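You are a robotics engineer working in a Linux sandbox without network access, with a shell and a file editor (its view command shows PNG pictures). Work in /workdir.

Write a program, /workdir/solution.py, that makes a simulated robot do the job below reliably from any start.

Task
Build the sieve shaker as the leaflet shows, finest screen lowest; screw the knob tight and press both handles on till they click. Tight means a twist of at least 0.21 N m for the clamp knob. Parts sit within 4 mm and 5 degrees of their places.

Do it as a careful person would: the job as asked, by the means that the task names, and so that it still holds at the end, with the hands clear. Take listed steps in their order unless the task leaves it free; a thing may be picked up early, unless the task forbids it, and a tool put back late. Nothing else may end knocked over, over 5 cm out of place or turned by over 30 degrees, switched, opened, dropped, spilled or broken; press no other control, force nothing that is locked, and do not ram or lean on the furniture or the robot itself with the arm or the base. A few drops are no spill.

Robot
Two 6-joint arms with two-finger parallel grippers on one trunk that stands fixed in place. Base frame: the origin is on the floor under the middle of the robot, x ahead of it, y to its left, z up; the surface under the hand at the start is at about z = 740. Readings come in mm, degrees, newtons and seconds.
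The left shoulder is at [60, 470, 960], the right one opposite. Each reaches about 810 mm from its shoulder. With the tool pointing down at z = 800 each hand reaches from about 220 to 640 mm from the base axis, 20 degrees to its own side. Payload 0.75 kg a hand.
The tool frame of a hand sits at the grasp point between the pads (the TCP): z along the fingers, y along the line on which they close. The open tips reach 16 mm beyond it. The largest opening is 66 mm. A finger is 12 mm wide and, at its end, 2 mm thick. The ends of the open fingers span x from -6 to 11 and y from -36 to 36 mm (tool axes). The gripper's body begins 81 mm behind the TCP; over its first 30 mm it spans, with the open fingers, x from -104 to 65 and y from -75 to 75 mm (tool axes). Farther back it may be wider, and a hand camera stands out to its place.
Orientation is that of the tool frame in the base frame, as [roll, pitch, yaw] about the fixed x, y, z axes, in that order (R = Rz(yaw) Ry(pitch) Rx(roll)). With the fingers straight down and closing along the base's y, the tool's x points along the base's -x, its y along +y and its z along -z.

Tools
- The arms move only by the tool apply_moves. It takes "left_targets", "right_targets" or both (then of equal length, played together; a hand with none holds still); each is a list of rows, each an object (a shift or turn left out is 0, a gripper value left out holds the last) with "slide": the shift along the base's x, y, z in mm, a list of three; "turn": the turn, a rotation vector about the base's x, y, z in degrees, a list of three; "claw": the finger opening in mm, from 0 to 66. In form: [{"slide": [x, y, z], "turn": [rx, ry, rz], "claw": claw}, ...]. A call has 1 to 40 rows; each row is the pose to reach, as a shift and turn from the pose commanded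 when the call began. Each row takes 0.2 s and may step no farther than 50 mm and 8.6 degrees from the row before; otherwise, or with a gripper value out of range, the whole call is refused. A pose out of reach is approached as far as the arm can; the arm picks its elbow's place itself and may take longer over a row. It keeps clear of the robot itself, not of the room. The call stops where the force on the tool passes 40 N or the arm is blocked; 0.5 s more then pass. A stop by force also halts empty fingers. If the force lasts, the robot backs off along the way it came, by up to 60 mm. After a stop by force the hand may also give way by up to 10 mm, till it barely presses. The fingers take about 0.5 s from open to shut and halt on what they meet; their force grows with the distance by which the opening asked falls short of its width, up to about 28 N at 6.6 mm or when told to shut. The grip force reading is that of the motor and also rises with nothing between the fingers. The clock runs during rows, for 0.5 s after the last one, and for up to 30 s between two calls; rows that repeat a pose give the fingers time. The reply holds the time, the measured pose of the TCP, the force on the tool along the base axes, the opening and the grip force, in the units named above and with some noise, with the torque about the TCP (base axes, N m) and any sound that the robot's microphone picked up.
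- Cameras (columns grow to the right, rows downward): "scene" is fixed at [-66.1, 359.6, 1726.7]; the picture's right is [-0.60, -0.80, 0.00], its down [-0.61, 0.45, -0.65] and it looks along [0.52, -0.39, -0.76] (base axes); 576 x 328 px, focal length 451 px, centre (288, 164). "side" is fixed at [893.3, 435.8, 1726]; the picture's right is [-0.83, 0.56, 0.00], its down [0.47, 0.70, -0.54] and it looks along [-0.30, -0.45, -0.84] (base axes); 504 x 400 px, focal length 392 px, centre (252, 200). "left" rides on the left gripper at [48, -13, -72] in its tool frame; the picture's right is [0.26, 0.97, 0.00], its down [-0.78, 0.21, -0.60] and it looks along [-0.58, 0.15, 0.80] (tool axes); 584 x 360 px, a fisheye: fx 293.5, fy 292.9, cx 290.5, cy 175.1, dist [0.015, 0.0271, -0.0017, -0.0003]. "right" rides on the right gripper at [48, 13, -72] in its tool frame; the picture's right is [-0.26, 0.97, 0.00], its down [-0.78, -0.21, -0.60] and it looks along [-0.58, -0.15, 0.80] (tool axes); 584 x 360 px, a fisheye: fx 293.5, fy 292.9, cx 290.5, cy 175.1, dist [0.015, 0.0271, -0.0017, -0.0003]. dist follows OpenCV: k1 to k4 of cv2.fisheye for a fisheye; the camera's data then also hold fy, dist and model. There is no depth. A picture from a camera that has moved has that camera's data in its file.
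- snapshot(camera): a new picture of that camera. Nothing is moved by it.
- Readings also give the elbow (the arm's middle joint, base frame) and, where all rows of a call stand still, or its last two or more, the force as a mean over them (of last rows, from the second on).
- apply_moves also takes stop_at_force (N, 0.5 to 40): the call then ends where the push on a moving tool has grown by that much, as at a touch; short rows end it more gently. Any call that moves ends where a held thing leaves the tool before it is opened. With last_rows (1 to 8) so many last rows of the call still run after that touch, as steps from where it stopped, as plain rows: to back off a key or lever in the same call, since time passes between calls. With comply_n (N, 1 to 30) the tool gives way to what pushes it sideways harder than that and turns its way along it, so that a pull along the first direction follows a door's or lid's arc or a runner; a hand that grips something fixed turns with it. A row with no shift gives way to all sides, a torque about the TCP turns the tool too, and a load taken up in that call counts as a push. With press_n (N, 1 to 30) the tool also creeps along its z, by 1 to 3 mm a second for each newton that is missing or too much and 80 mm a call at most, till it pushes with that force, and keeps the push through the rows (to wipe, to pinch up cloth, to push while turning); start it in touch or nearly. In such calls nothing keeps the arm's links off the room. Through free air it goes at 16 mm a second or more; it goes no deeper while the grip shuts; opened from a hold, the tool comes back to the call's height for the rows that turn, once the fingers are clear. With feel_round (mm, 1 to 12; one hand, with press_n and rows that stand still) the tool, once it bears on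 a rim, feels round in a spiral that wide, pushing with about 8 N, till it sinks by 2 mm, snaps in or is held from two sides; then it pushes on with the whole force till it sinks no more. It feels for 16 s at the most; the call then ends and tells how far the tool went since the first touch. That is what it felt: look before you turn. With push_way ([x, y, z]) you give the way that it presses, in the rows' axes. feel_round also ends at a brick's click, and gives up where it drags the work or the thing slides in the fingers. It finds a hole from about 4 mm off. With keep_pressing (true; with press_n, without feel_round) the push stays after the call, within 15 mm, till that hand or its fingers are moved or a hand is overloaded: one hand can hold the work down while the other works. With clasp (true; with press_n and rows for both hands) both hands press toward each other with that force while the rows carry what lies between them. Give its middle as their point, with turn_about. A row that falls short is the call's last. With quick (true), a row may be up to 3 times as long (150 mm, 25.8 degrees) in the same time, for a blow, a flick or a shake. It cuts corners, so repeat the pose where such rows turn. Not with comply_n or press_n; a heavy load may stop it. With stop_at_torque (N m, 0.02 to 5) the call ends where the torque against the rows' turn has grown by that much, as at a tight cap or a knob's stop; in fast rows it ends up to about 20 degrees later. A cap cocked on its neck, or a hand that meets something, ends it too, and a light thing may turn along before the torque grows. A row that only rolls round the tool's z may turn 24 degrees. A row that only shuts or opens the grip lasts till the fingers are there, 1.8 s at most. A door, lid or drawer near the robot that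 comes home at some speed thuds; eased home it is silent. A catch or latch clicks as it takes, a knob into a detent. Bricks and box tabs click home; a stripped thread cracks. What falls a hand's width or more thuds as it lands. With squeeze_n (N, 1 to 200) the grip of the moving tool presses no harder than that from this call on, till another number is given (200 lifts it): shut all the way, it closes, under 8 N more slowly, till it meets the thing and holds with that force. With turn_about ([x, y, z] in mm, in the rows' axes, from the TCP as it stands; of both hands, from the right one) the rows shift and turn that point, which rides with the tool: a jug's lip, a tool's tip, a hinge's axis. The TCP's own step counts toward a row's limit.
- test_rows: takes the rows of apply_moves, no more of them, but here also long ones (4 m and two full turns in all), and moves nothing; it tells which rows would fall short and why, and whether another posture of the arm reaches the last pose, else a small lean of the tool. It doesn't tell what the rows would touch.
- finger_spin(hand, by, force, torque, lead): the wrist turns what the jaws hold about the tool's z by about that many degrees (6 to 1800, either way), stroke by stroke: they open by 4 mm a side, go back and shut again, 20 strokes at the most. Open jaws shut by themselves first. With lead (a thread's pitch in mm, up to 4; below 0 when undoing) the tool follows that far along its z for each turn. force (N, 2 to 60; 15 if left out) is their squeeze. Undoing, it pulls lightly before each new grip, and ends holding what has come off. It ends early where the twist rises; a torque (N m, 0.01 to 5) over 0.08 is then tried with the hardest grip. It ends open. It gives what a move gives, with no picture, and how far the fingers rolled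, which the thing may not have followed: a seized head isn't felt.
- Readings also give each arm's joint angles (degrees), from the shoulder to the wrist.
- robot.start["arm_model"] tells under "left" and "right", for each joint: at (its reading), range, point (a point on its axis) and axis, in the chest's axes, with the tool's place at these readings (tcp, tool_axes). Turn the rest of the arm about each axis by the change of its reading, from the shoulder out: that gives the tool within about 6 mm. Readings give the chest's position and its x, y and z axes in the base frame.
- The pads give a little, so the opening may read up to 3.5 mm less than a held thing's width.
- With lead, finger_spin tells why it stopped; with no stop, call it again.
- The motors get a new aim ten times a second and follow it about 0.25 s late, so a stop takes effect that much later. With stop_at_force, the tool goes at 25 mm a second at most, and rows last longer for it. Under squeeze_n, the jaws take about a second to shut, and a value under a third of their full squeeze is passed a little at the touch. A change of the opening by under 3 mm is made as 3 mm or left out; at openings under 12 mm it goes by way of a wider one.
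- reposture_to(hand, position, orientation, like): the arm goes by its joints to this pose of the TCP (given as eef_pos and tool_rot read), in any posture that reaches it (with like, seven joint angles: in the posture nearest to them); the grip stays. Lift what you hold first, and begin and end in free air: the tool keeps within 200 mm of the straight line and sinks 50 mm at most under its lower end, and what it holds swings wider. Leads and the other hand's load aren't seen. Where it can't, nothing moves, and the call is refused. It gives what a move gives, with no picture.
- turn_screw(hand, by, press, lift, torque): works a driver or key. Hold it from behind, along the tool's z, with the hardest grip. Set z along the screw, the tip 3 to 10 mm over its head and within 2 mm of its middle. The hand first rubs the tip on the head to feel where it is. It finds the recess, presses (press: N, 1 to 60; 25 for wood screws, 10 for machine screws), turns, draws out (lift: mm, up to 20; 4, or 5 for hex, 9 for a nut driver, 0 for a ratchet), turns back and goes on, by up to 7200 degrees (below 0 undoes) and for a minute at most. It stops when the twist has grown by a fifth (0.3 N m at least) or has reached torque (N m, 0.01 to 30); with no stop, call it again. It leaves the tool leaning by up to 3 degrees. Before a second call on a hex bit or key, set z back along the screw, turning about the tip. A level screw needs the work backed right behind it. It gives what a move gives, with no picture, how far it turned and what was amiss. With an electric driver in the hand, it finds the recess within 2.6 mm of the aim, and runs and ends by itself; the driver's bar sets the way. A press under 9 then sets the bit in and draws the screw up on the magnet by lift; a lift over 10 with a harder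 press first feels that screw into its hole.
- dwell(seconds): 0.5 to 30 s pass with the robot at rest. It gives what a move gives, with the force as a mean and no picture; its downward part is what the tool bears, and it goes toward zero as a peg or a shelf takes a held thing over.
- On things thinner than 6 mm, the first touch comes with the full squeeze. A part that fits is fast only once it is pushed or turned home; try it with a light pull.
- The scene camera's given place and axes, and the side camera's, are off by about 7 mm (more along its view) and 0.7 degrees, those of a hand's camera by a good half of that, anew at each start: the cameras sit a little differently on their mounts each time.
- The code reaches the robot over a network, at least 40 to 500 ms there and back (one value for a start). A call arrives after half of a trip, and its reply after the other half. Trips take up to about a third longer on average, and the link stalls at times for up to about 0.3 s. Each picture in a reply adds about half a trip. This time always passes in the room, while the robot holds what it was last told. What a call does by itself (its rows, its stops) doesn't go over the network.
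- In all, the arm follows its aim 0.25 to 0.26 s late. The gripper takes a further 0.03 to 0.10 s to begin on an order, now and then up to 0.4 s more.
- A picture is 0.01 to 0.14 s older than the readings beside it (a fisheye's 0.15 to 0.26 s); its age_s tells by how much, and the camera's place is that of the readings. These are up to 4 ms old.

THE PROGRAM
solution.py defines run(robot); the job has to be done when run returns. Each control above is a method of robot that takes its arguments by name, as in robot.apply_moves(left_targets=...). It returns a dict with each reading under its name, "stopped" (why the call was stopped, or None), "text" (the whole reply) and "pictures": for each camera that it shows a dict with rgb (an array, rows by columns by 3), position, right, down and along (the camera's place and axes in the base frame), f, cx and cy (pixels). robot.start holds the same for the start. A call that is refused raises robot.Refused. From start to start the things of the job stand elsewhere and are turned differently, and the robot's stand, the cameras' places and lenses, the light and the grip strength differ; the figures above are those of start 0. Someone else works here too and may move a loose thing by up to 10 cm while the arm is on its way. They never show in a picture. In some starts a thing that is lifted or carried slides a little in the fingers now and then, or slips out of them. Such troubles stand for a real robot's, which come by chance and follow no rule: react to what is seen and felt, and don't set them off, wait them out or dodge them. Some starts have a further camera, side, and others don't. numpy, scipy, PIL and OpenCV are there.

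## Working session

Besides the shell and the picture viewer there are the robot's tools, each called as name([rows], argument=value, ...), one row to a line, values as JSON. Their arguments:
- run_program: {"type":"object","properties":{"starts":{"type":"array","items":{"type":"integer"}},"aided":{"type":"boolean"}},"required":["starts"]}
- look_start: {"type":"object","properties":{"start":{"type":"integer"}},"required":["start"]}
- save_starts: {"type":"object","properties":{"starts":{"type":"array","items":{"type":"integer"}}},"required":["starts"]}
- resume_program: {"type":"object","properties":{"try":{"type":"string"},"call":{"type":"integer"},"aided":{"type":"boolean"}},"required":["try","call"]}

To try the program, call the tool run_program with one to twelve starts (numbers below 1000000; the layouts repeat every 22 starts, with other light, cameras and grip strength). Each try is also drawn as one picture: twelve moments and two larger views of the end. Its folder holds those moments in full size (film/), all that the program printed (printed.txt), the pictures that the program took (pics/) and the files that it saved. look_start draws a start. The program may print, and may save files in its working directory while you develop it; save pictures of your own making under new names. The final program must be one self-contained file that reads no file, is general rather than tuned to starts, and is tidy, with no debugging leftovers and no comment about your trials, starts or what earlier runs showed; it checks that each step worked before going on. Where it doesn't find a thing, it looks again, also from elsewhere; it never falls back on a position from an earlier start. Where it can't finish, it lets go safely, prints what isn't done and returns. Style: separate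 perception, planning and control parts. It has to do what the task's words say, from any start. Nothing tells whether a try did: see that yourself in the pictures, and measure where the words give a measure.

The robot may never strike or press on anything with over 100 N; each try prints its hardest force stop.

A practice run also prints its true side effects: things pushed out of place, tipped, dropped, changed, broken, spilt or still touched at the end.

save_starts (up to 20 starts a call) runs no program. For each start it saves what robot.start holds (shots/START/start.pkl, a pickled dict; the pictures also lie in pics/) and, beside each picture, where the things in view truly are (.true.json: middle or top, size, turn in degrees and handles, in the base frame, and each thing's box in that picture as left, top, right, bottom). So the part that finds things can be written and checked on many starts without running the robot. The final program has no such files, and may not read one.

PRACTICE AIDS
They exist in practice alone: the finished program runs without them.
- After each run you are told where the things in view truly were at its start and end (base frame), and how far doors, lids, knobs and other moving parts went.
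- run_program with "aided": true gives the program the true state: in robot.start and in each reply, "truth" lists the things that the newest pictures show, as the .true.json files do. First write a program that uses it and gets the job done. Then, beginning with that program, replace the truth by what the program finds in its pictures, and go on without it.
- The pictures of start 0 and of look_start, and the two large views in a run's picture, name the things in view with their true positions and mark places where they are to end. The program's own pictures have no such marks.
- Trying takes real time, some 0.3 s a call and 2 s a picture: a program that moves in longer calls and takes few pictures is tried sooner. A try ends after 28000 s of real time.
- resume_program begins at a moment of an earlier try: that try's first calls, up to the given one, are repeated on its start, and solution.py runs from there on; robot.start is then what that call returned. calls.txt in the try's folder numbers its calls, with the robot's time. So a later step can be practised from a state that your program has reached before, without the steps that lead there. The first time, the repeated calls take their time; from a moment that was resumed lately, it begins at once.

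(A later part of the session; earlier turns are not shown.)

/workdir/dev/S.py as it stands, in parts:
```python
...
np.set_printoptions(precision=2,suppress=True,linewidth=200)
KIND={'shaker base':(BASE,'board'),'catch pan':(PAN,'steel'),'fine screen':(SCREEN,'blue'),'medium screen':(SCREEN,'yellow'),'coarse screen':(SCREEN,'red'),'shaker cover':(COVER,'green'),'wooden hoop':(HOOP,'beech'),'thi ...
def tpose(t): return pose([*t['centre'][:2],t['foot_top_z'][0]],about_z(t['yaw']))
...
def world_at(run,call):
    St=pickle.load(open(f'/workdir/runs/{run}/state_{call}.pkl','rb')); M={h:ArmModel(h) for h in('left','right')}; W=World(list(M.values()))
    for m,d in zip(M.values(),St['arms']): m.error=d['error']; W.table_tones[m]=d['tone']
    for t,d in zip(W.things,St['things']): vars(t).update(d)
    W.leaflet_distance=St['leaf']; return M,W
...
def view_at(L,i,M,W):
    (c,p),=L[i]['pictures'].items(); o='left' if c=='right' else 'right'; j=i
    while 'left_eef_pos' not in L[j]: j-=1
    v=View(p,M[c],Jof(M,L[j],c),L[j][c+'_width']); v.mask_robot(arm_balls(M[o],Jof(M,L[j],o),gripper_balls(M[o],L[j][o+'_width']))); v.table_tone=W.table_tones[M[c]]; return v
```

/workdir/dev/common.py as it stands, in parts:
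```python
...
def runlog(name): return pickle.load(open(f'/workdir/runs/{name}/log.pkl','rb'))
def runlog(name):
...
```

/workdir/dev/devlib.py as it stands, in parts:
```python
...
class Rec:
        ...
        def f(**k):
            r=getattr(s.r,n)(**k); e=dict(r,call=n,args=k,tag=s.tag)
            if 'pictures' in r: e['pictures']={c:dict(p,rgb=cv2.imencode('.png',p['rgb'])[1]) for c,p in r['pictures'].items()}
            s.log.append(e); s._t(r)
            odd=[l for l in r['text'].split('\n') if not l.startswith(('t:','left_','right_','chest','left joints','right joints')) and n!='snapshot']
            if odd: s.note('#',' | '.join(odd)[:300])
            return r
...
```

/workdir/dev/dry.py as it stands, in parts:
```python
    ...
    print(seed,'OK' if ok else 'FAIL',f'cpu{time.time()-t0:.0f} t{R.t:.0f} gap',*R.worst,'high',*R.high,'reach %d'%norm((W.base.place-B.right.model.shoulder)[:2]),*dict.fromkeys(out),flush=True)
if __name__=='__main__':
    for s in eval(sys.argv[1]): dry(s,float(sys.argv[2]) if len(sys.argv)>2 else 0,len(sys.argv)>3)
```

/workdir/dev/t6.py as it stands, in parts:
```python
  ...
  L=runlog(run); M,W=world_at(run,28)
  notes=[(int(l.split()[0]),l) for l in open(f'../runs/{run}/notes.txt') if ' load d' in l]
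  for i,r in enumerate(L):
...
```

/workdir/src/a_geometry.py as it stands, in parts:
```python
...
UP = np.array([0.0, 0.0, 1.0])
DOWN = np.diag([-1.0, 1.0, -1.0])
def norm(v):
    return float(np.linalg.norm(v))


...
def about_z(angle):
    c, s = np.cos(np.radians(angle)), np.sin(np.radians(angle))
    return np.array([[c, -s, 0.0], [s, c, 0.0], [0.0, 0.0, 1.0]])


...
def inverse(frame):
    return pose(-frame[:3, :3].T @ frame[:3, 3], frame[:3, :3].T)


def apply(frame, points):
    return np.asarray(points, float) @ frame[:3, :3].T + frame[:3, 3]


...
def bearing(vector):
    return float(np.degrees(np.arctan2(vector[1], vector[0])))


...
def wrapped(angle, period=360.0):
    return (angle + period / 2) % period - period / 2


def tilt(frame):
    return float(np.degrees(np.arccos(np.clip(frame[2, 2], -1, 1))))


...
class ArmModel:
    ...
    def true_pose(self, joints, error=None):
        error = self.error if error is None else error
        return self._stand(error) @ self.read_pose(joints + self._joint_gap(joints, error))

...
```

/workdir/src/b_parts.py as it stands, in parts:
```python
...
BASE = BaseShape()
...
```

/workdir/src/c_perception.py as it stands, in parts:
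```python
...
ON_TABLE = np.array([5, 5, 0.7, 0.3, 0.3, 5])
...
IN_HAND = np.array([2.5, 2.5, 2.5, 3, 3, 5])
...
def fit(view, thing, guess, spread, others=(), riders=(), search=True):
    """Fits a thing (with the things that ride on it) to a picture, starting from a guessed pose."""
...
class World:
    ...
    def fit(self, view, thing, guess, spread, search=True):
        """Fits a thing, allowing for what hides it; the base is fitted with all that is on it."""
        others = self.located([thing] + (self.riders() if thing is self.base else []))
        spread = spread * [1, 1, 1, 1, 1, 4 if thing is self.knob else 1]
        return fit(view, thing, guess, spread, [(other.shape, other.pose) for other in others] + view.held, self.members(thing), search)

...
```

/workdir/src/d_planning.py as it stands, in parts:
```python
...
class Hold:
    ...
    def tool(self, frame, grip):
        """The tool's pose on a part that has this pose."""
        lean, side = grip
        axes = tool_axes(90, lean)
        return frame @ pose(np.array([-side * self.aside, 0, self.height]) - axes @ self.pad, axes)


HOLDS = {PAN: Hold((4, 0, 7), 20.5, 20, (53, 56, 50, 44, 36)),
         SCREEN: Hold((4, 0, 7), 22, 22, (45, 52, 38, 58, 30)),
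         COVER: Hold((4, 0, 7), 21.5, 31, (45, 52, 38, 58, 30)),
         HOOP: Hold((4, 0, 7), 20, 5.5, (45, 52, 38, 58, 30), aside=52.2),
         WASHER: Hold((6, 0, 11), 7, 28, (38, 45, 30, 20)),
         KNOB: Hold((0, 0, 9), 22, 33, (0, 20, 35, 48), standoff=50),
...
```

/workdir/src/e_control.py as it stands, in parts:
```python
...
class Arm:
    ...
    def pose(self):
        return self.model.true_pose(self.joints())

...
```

```bash
cd /workdir/runs; echo start 2; sed -n '/== state washer/,$p' 020_start2/notes.txt | grep -v "^ " | cut -c1-170 | head -70; echo start 3;  sed -n '/== state cover/,$p' 020_start3/notes.txt | grep -v "^ " | cut -c1-170 | head -24
```

```text
start 2
243 == state washer t=556
250 towed miss=(-1.88 28.3 -0.42) left=(0.49 10.4 -0.69) f=(-6.5 9.4 4.2)
255 sight shift=(-0.51 -2.23 -0.58 0.03 0.30 2.29) base=(0.76 0.98 0.33)
257 approach knob right (0, 0) d=(-0.76 1.17 -0.18)
263 load d=(-0.35 -1.06 1.37 -0.70 1.02 0.19) e=(0.62 0.59) w=31.60
263 own shift=(0.57 1.34 -0.16 0.20 0.15 0.22) base=(0.74 0.61)
268 knob entry miss=(-0.36 0.09 3.3) z=-2.98 lag=2.38 f=(-10.4 -2.40 -14.0)
272 load d=(-0.01 -0.40 -0.47 -0.74 0.70 -0.52) e=(0.64 0.63) w=31.50
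274 watch shift=(9.2 -2.31 -12.5) base=(0.56 1.00) part=(0.40 0.32) mis=(2.23 0.75 1.07)
279 knob entry miss=(-3.2 6.5 2.70) z=-3.51 lag=6.28 f=(-5.9 -1.10 -13.7)
284 regrip d=(-2.08 0.24 -1.54 -0.03 -0.09 -0.14) e=0.74 z=930.02
299 regrip d=(-1.39 -0.46 -0.23 -0.01 0.05 0.77) e=0.76 z=928.99
315 regrip d=(-0.33 -1.07 -0.54 0.05 -0.01 0.48) e=0.75 z=927.77
330 regrip d=(0.07 -1.16 -0.34 0.05 0.01 0.06) e=0.75 z=926.78
345 regrip d=(-1.16 -0.72 -0.36 -0.00 0.09 0.12) e=0.75 z=925.57
361 regrip d=(-1.11 -0.95 0.60 0.05 0.07 0.42) e=0.74 z=924.61
368 tight tw=0.38 q=-47.72 lag=2.29 z=954.01
369 tight tw=0.45 q=-40.30 lag=2.87 z=954.02
372 == state knob t=780
374 sight shift=(0.05 -5.2 0.20 0.16 -0.02 4.6) base=(0.63 0.99 -0.01)
374 == state a look at the pegs t=783
377 approach handle right (45, 0) d=(1.36 1.66 0.16)
383 load d=(-0.36 1.09 1.26 -0.01 0.39 0.04) e=(0.54 0.69) w=25.40
383 own shift=(-0.07 1.12 0.03 -0.04 0.10 0.24) base=(0.60 0.37)
386 thread miss=(-0.03 0.64 -0.19)
387 seat miss=(0.42 0.24 1.41) tilt=0.31
391 check handle off=(-1.84 4.1 -11.5) tilt=0.50 e=(0.40 0.50 1.00)
391 TROUBLE the handle sits askew
393 sight shift=(0.10 -1.16 -0.17 0.13 -0.06 3.3) base=(0.64 0.97 -0.03)
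395 approach handle right (45, 0) d=(0.71 -1.19 -4.8)
400 load d=(-0.06 1.60 -1.66 -1.13 -0.34 0.04) e=(0.51 0.74) w=26.30
400 own shift=(0.20 1.44 -0.19 0.10 0.08 0.52) base=(0.63 0.36)
403 thread miss=(0.83 1.20 1.32)
404 seat miss=(0.67 -0.00 2.51) tilt=0.29
408 check handle off=(0.30 3.1 -13.3) tilt=0.96 e=(0.38 0.55 0.90)
408 TROUBLE the handle sits askew
410 sight shift=(-0.60 -1.47 0.00 0.13 -0.01 -0.20) base=(0.64 0.97 0.01)
412 approach handle right (45, 0) d=(-0.25 0.05 -2.30)
417 load d=(0.45 3.4 -4.3 -1.00 -0.68 0.16) e=(0.48 0.74) w=26.30
417 own shift=(0.44 1.69 0.05 0.18 0.14 0.73) base=(0.62 0.36)
420 thread miss=(-0.47 0.36 0.69)
421 seat miss=(0.78 1.45 1.88) tilt=0.38
425 check handle off=(-0.38 3.3 -0.68) tilt=0.06 e=(0.42 0.43 1.00)
425 == state handle 1 t=901
429 press f=(-4.0 -1.10 1.40) m=(-3.4 -1.53 -10.6)
430 press f=(-3.8 -1.00 4.2) m=(-6.8 -3.1 -17.5)
431 press f=(-6.0 -2.10 9.3) m=(-6.8 -3.4 -17.7)
432 press f=(-3.3 -1.50 16.3) m=(-6.5 -3.3 -17.9)
434 TROUBLE the handle does not click
439 sight shift=(-0.38 -1.64 -0.06 0.13 -0.03 -1.09) base=(0.63 0.96 -0.06)
443 press f=(-1.90 -0.20 1.80) m=(-4.1 -1.47 -10.4)
444 press f=(-8.4 -3.5 3.3) m=(-7.1 -2.57 -17.6)
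445 press f=(1.50 1.30 10.8) m=(-6.7 -2.57 -17.8)
446 press f=(-7.8 -3.1 13.9) m=(-6.7 -2.68 -18.0)
448 TROUBLE the handle does not click
453 sight shift=(-0.00 -0.07 -0.08 0.11 0.02 -0.46) base=(0.62 0.96 -0.04)
457 press f=(-8.0 -3.9 0.40) m=(-5.3 -2.60 -12.4)
458 press f=(-6.6 -3.2 3.0) m=(-7.2 -3.6 -17.4)
459 press f=(-4.6 -2.00 10.1) m=(-6.9 -3.7 -17.6)
460 press f=(-8.9 -3.9 15.9) m=(-6.7 -3.7 -17.8)
462 TROUBLE the handle does not click
467 sight shift=(0.17 -0.02 0.09 0.13 -0.02 -0.12) base=(0.62 0.96 -0.04)
471 press f=(2.10 1.40 2.60) m=(-4.8 -2.79 -11.7)
472 press f=(3.5 0.80 7.5) m=(-6.3 -3.6 -17.7)
473 press f=(-9.7 -3.6 8.6) m=(-6.4 -3.8 -17.8)
474 press f=(-5.9 -2.20 15.1) m=(-6.4 -3.9 -18.0)
476 TROUBLE the handle does not click
481 sight shift=(-0.08 -0.09 -0.10 0.14 -0.01 0.03) base=(0.63 0.96 -0.03)
485 press f=(-5.1 -1.60 1.90) m=(-4.6 -1.59 -11.7)
486 press f=(6.4 2.80 5.9) m=(-6.6 -2.88 -17.7)
start 3
224 == state cover t=484
227 approach washer right (38, 0) d=(-2.16 2.35 0.20)
233 load d=(0.55 0.67 -0.74 -1.85 -1.57 -0.01) e=(0.54 0.74) w=25.40
235 watch shift=(1.16 0.82 0.09) base=(0.74 0.97) part=(0.00 0.00) mis=(0.00 0.00 0.00)
238 thread miss=(2.52 2.68 15.6)
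241 thread miss=(2.71 1.88 14.3)
245 load d=(-4.1 0.03 -12.7 -25.2 1.79 -0.00) e=(0.48 1.00) w=25.40
247 watch shift=(0.35 1.15 0.06) base=(0.73 0.97) part=(0.24 0.82) mis=(-3.3 -5.4 3.8)
247 TROUBLE a pose lies beyond the right arm's reach
249 load d=(4.0 1.15 -0.13 -3.8 -1.88 -0.00) e=(0.56 1.00) w=25.40
257 sight shift=(2.41 -0.16 0.22 0.06 -0.08 -0.61) base=(0.76 0.99 0.23)
257 TROUBLE neither hand can take the washer
259 sight shift=(0.26 0.39 0.11 0.08 -0.15 -0.04) base=(0.76 0.99 0.23)
259 TROUBLE neither hand can take the washer
261 sight shift=(-0.25 -0.31 0.35 0.04 -0.11 0.17) base=(0.76 0.98 0.29)
261 TROUBLE neither hand can take the washer
263 sight shift=(-0.16 0.20 0.29 0.05 -0.10 -0.05) base=(0.76 0.98 0.24)
263 TROUBLE neither hand can take the washer
263 Traceback (most recent call last):
<run_path>.Trouble: neither hand can take the washer
```

```bash
cd /workdir/dev; cat > t7.py <<'E'
# evaluate the observer's estimate of (held part - rod) against the truth
from S import *
import re,os
TN={'pan':'catch pan','hoop':'wooden hoop','cover':'shaker cover','washer':'thick washer','knob':'clamp knob','handle':'wooden handle','base':'shaker base'}
def cases(runs):
  for run in runs:
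    L=runlog(run); states=sorted(int(f[6:-4]) for f in os.listdir('../runs/'+run) if f.startswith('state_')); lastload=None
    for l in open(f'../runs/{run}/notes.txt'):
        w=l.split()
        if len(w)>1 and w[1]=='load': lastload=int(w[0])
        if len(w)>1 and w[1]=='watch':
            i=int(w[0]); M,W=world_at(run,max(s for s in states if s<i)); tag=re.sub(r' \d','',L[i]['tag'])
            c=[t for t in W.things if t.name==tag and t.on_base is None]
            if not c: continue
            T=L[i].get('truth',[])+L[lastload].get('truth',[])+L[i-1].get('truth',[]); tb=[t for t in T if t['name']=='shaker base']; tp=[t for t in T if t['name']==TN.get(tag,tag) and t['centre'][2]>935]
            if tb and tp: yield run,i,lastload,L,M,W,c[0],tb[0],tp[0]
def held_of(L,j,M,W,th):
    v=view_at(L,j,M,W); tool=M['right'].true_pose(v.joints); hold=HOLDS[th.shape]; lean=tilt(tool@pose(axes=DOWN))
    fs=[fit(v,th,tool@inverse(hold.tool(np.eye(4),(lean,s))),1.3*IN_HAND) for s in ((-1,1) if hold.aside else (0,))]
    return v,max(fs,key=lambda f:f.edges)
if __name__=='__main__':
  out=[]
  for run,i,j,L,M,W,th,tb,tp in cases(sys.argv[1:]):
    vr,h=held_of(L,j,M,W,th); v=view_at(L,i,M,W); v.held=[(th.shape,h.pose)]
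    true=np.r_[np.array(tp['centre'][:2])-tb['centre'][:2],tp['centre'][2]-th.shape.height/2-740]
    b0=W.fit(v,W.base,W.base.pose,ON_TABLE); b1=W.fit(v,W.base,b0.pose,np.array([3,3,3,.6,.6,2]),False)
    p=fit(v,th,h.pose,np.array([3,3,3,1,1,5.]),[(BASE,b0.pose)])
    def rel(b): return p.pose[:3,3]+th.shape.height/2*(p.pose[:3,2]-UP)-apply(b.pose,(0,0,195))+195*UP-true
    ax=about_z(bearing(b0.pose[:3,3]-v.eye))
    print(run[1:3],run[-1],i,th.name[:5].ljust(5),'d%d'%norm(v.eye-p.pose[:3,3]),'e%.2f %.2f s%.2f'%(b0.edges,p.edges,p.seen),'raw',(h.pose[:3,3]-b0.pose[:3,3]-true)@ax,'rel0',rel(b0)@ax,'rel1',rel(b1)@ax,'yaw%.1f'%wrapped(bearing(b0.pose[:,0])-tb['yaw'],180))
E
python - <<'E'
import re
s=open('t7.py').read(); s=s.replace("import re,os","import re,os\nnp.set_printoptions(precision=1,floatmode='fixed',sign=' ')"); open('t7.py','w').write(s)
E
python t7.py 019_start0 019_start4 019_start6 020_start0 020_start2 020_start3 020_start5
```

```text
19 0 67 pan   d280 e0.66 0.66 s0.48 raw [ 1.2 -1.4 -3.0] rel0 [ 2.3  0.5 -0.8] rel1 [ 1.6  0.4 -0.3] yaw0.1
19 0 89 fine  d281 e0.59 0.79 s0.62 raw [-3.9 -2.5 -2.6] rel0 [ 0.7  0.1 -0.1] rel1 [ 0.6  0.2  0.7] yaw0.1
19 0 109 hoop  d277 e0.69 0.66 s0.37 raw [-3.0 -1.4 -3.3] rel0 [-0.1 -0.0  0.7] rel1 [ 0.4 -0.1  0.3] yaw-0.0
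19 0 142 mediu d282 e0.69 0.75 s0.67 raw [-4.4 -3.4 -3.1] rel0 [ 0.5 -0.8 -0.6] rel1 [ 1.3 -0.5 -1.1] yaw-0.4
19 0 176 hoop  d278 e0.73 0.59 s0.49 raw [-2.7 -3.4 -2.3] rel0 [ 1.1 -0.3  0.1] rel1 [ 1.5 -0.3 -0.3] yaw0.2
19 0 194 coars d281 e0.71 0.78 s0.67 raw [-5.7 -3.6 -3.2] rel0 [ 0.7 -1.3  0.1] rel1 [ 1.6 -1.3 -0.5] yaw0.0
19 4 51 pan   d280 e0.62 0.55 s0.46 raw [-0.3  0.6 -0.1] rel0 [ 1.6 -0.3 -0.2] rel1 [ 1.1 -0.4  0.7] yaw0.8
19 4 72 fine  d281 e0.58 0.78 s0.70 raw [-0.7  0.6 -0.5] rel0 [ 1.1 -0.9 -0.9] rel1 [ 0.8 -0.9 -0.0] yaw0.9
19 4 91 hoop  d277 e0.66 0.61 s0.51 raw [ 0.3  0.5 -0.2] rel0 [ 1.1 -0.3 -1.2] rel1 [ 1.0 -0.3 -1.0] yaw1.0
19 4 125 mediu d279 e0.67 0.76 s0.69 raw [-0.2  0.3 -1.3] rel0 [ 1.5 -0.8 -1.7] rel1 [ 1.5 -0.9 -1.6] yaw1.2
19 4 159 hoop  d279 e0.71 0.62 s0.57 raw [ 0.8  0.5 -0.4] rel0 [ 2.3 -0.3 -1.2] rel1 [ 2.5 -0.2 -1.5] yaw1.4
19 4 176 coars d278 e0.68 0.76 s0.69 raw [-0.3 -1.1 -0.6] rel0 [ 2.1 -1.5 -1.5] rel1 [ 2.2 -1.5 -1.5] yaw1.0
19 4 210 hoop  d277 e0.70 0.71 s0.90 raw [ 0.3  0.7 -0.8] rel0 [ 1.4 -0.0 -1.1] rel1 [ 1.4 -0.0 -1.2] yaw1.1
19 4 228 cover d277 e0.71 0.80 s0.61 raw [ 0.3  0.7  0.2] rel0 [ 1.3 -0.2 -0.5] rel1 [ 1.3 -0.2 -0.4] yaw1.0
19 4 248 washe d278 e0.72 0.00 s0.00 raw [ 3.6  1.5  2.6] rel0 [ 4.3  2.2  2.5] rel1 [ 4.6  2.2  2.3] yaw1.1
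19 6 38 pan   d276 e0.65 0.69 s0.45 raw [ 1.9 -1.1 -0.3] rel0 [ 1.4 -0.5  0.7] rel1 [ 0.9 -0.6  0.9] yaw0.7
19 6 58 fine  d277 e0.60 0.78 s0.71 raw [ 2.1 -0.3  0.1] rel0 [ 1.3  0.2  0.9] rel1 [ 0.6 -0.1  1.7] yaw0.7
19 6 78 hoop  d273 e0.68 0.68 s0.49 raw [ 3.5 -1.2 -1.1] rel0 [ 0.1  0.2  0.3] rel1 [ 0.1  0.2  0.2] yaw0.8
19 6 111 mediu d276 e0.69 0.78 s0.69 raw [ 1.4 -2.8 -1.1] rel0 [ 1.1 -0.5 -0.3] rel1 [ 1.4 -0.0 -0.4] yaw2.4
19 6 150 hoop  d277 e0.73 0.65 s0.55 raw [ 2.9 -1.8 -1.5] rel0 [ 2.1  0.3  0.0] rel1 [ 2.4  0.5 -0.4] yaw0.9
19 6 168 coars d275 e0.70 0.80 s0.68 raw [ 2.3 -1.3 -0.5] rel0 [ 1.9 -0.7 -0.2] rel1 [ 2.1 -0.9 -0.5] yaw0.8
19 6 202 hoop  d277 e0.72 0.68 s0.56 raw [ 3.1 -2.7 -1.4] rel0 [ 1.9  0.2 -0.4] rel1 [ 2.3  0.3 -0.7] yaw1.0
19 6 220 cover d275 e0.71 0.77 s0.66 raw [ 3.0 -1.6 -0.8] rel0 [ 1.7 -0.9 -0.0] rel1 [ 1.9 -1.0 -0.3] yaw1.0
19 6 240 washe d277 e0.74 0.00 s0.00 raw [ 3.0 -2.2 -1.9] rel0 [ 2.5 -3.0 -1.9] rel1 [ 2.9 -3.0 -2.2] yaw0.8
20 0 38 pan   d280 e0.67 0.70 s0.45 raw [-4.1 -2.6 -4.1] rel0 [-0.5 -0.1  0.9] rel1 [ 0.9 -0.2 -0.1] yaw-0.2
20 0 59 fine  d308 e0.61 0.78 s0.61 raw [-4.7 -3.5 -3.3] rel0 [ 0.3 -0.7  0.7] rel1 [ 0.9 -0.7  0.8] yaw-0.1
20 2 38 pan   d283 e0.60 0.57 s0.53 raw [-1.5  3.0  1.9] rel0 [ 1.5 -0.4  0.2] rel1 [ 0.2 -0.6  0.9] yaw0.7
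20 2 58 fine  d305 e0.56 0.78 s0.65 raw [ 2.0  1.9  2.4] rel0 [ 1.7 -0.9 -1.2] rel1 [ 1.0 -0.9  0.3] yaw0.6
20 2 95 hoop  d336 e0.65 0.58 s0.38 raw [ 4.2 -0.3  0.8] rel0 [ 3.5 -0.9 -1.3] rel1 [ 3.6 -0.8 -1.1] yaw0.6
20 2 127 mediu d309 e0.67 0.78 s0.69 raw [ 2.7  0.6  1.8] rel0 [ 3.1 -1.0 -1.1] rel1 [ 2.9 -0.4 -0.6] yaw1.7
20 2 146 hoop  d281 e0.71 0.71 s0.84 raw [-0.4  2.2  1.9] rel0 [ 2.0 -0.9 -0.6] rel1 [ 2.3 -0.9 -1.0] yaw0.7
20 2 164 coars d306 e0.67 0.78 s0.69 raw [ 1.0  1.1  1.5] rel0 [ 1.4 -1.5 -1.2] rel1 [ 2.0 -1.6 -1.8] yaw0.6
20 2 198 hoop  d337 e0.70 0.58 s0.36 raw [ 4.0  1.1  1.9] rel0 [ 3.1 -0.7 -1.2] rel1 [ 3.5 -0.7 -1.7] yaw0.6
20 2 215 cover d309 e0.71 0.79 s0.64 raw [ 2.9  1.6  2.0] rel0 [ 2.6 -1.1 -1.2] rel1 [ 2.4 -1.2 -1.1] yaw0.6
20 2 235 washe d277 e0.74 0.00 s0.00 raw [ 1.2  0.5  1.4] rel0 [ 1.3  0.5  1.4] rel1 [ 1.4  0.5  1.3] yaw0.8
20 2 274 knob  d492 e0.14 0.38 s0.32 raw [  91.2 -220.8   -1.3] rel0 [  89.6 -223.1   -1.5] rel1 [  89.8 -222.9   -1.2] yaw80.1
20 3 38 pan   d302 e0.57 0.61 s0.48 raw [-2.1 -1.0  0.8] rel0 [ 0.4 -0.8  0.8] rel1 [ 0.4 -0.8  1.0] yaw0.4
20 3 59 fine  d306 e0.55 0.76 s0.63 raw [-1.7 -0.4 -1.1] rel0 [-0.1 -0.4 -0.5] rel1 [-0.0 -0.4  0.0] yaw0.3
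20 3 94 hoop  d337 e0.65 0.57 s0.49 raw [ 0.2 -0.9 -1.9] rel0 [ 2.4 -0.4 -0.8] rel1 [ 2.8 -0.3 -0.8] yaw0.4
20 3 127 mediu d307 e0.67 0.76 s0.66 raw [-0.6 -0.9 -1.0] rel0 [ 2.1 -0.7 -0.2] rel1 [ 2.4 -0.4 -0.1] yaw0.5
20 3 147 hoop  d336 e0.70 0.53 s0.48 raw [-1.0 -1.4 -1.5] rel0 [ 0.9 -0.6 -0.3] rel1 [ 1.3 -0.7 -0.6] yaw0.4
20 3 164 coars d281 e0.68 0.78 s0.67 raw [-1.4 -1.1 -2.1] rel0 [ 0.8 -0.3 -1.6] rel1 [ 1.5 -0.2 -2.3] yaw0.7
20 3 198 hoop  d336 e0.70 0.54 s0.49 raw [-0.3 -1.4 -1.9] rel0 [ 1.2 -0.7 -0.9] rel1 [ 1.7 -0.6 -1.3] yaw0.6
20 3 215 cover d278 e0.72 0.77 s0.59 raw [-1.8 -1.4 -1.4] rel0 [ 0.3 -1.2 -0.5] rel1 [ 0.8 -1.2 -0.8] yaw0.4
20 3 235 washe d276 e0.74 0.00 s0.00 raw [-1.9 -7.1  0.2] rel0 [-1.3 -6.8  0.2] rel1 [-0.9 -6.8 -0.0] yaw0.5
20 3 247 washe d271 e0.73 0.03 s0.34 raw [-5.7 -4.1  3.6] rel0 [-6.3 -3.9 -0.1] rel1 [-6.0 -3.9 -0.3] yaw0.6
20 5 38 pan   d282 e0.61 0.62 s0.51 raw [-4.6  1.4  4.5] rel0 [-1.2 -0.3  3.5] rel1 [-0.4 -0.3  2.5] yaw-0.2
20 5 62 pan   d279 e0.59 0.61 s0.45 raw [-4.3 -0.1  3.9] rel0 [-0.5  0.2  3.6] rel1 [ 0.4  0.1  2.5] yaw0.0
20 5 87 fine  d309 e0.57 0.79 s0.63 raw [-2.7  0.6  2.8] rel0 [ 0.2  0.3  1.3] rel1 [ 0.9  0.3  0.9] yaw0.1
20 5 121 hoop  d339 e0.66 0.59 s0.43 raw [-1.2  1.2  2.3] rel0 [-0.1  0.1  0.9] rel1 [ 0.8  0.2  0.1] yaw0.1
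20 5 154 mediu d281 e0.67 0.78 s0.68 raw [-3.9 -0.4  2.5] rel0 [-0.7 -0.1  1.3] rel1 [ 0.4  0.3  0.5] yaw2.3
```

```bash
cd /workdir; ls; ls src dev runs; wc -l src/*.py; cat dev/mk.sh
```

```text
dev
old
pics
runs
shots
solution.py
src
start0
v
dev:
D.pkl
F.pkl
F2.pkl
G.pkl
R.pkl
S.py
V.npy
cal.pkl
cal0.py
col.py
col2.py
common.py
conv.py
d1.txt
d2.txt
devlib.py
dry.py
ev.py
fing.py
fric.py
geo.py
geo2.py
kin.py
kin2.py
mk.sh
mounts.pkl
o0.pkl
o1.pkl
ov.py
sh.py
t1.py
t1r.py
t2.py
t3.py
t4.py
t5.py
t6.py
t7.py
vis0.py
x1.py
x2.py
x3.py
x4.py
x5.py
xlib.py
y1.py
y2.py
y3.py

runs:
003_start0
004_start0
005_start0
005_start1
005_start2
005_start3
006_start0
007_start0
008_start0
009_start0
010_start0
011_start0
012_start0
013_start0
014_start0
014_start1
014_start10
014_start2
014_start3
014_start4
014_start5
014_start6
014_start7
014_start8
014_start9
015_start1
016_start1
017_start1
018_start1
019_start0
019_start3
019_start4
019_start6
020_start0
020_start2
020_start3
020_start5

src:
a_geometry.py
b_parts.py
c_perception.py
d_planning.py
e_control.py
f_skills.py
g_task.py
   221 src/a_geometry.py
   218 src/b_parts.py
   497 src/c_perception.py
   291 src/d_planning.py
   177 src/e_control.py
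   238 src/f_skills.py
   332 src/g_task.py
  1974 total
#!/bin/bash
cd /workdir; cat src/[a-z]_*.py dev/devlib.py dev/$1.py > solution.py
```

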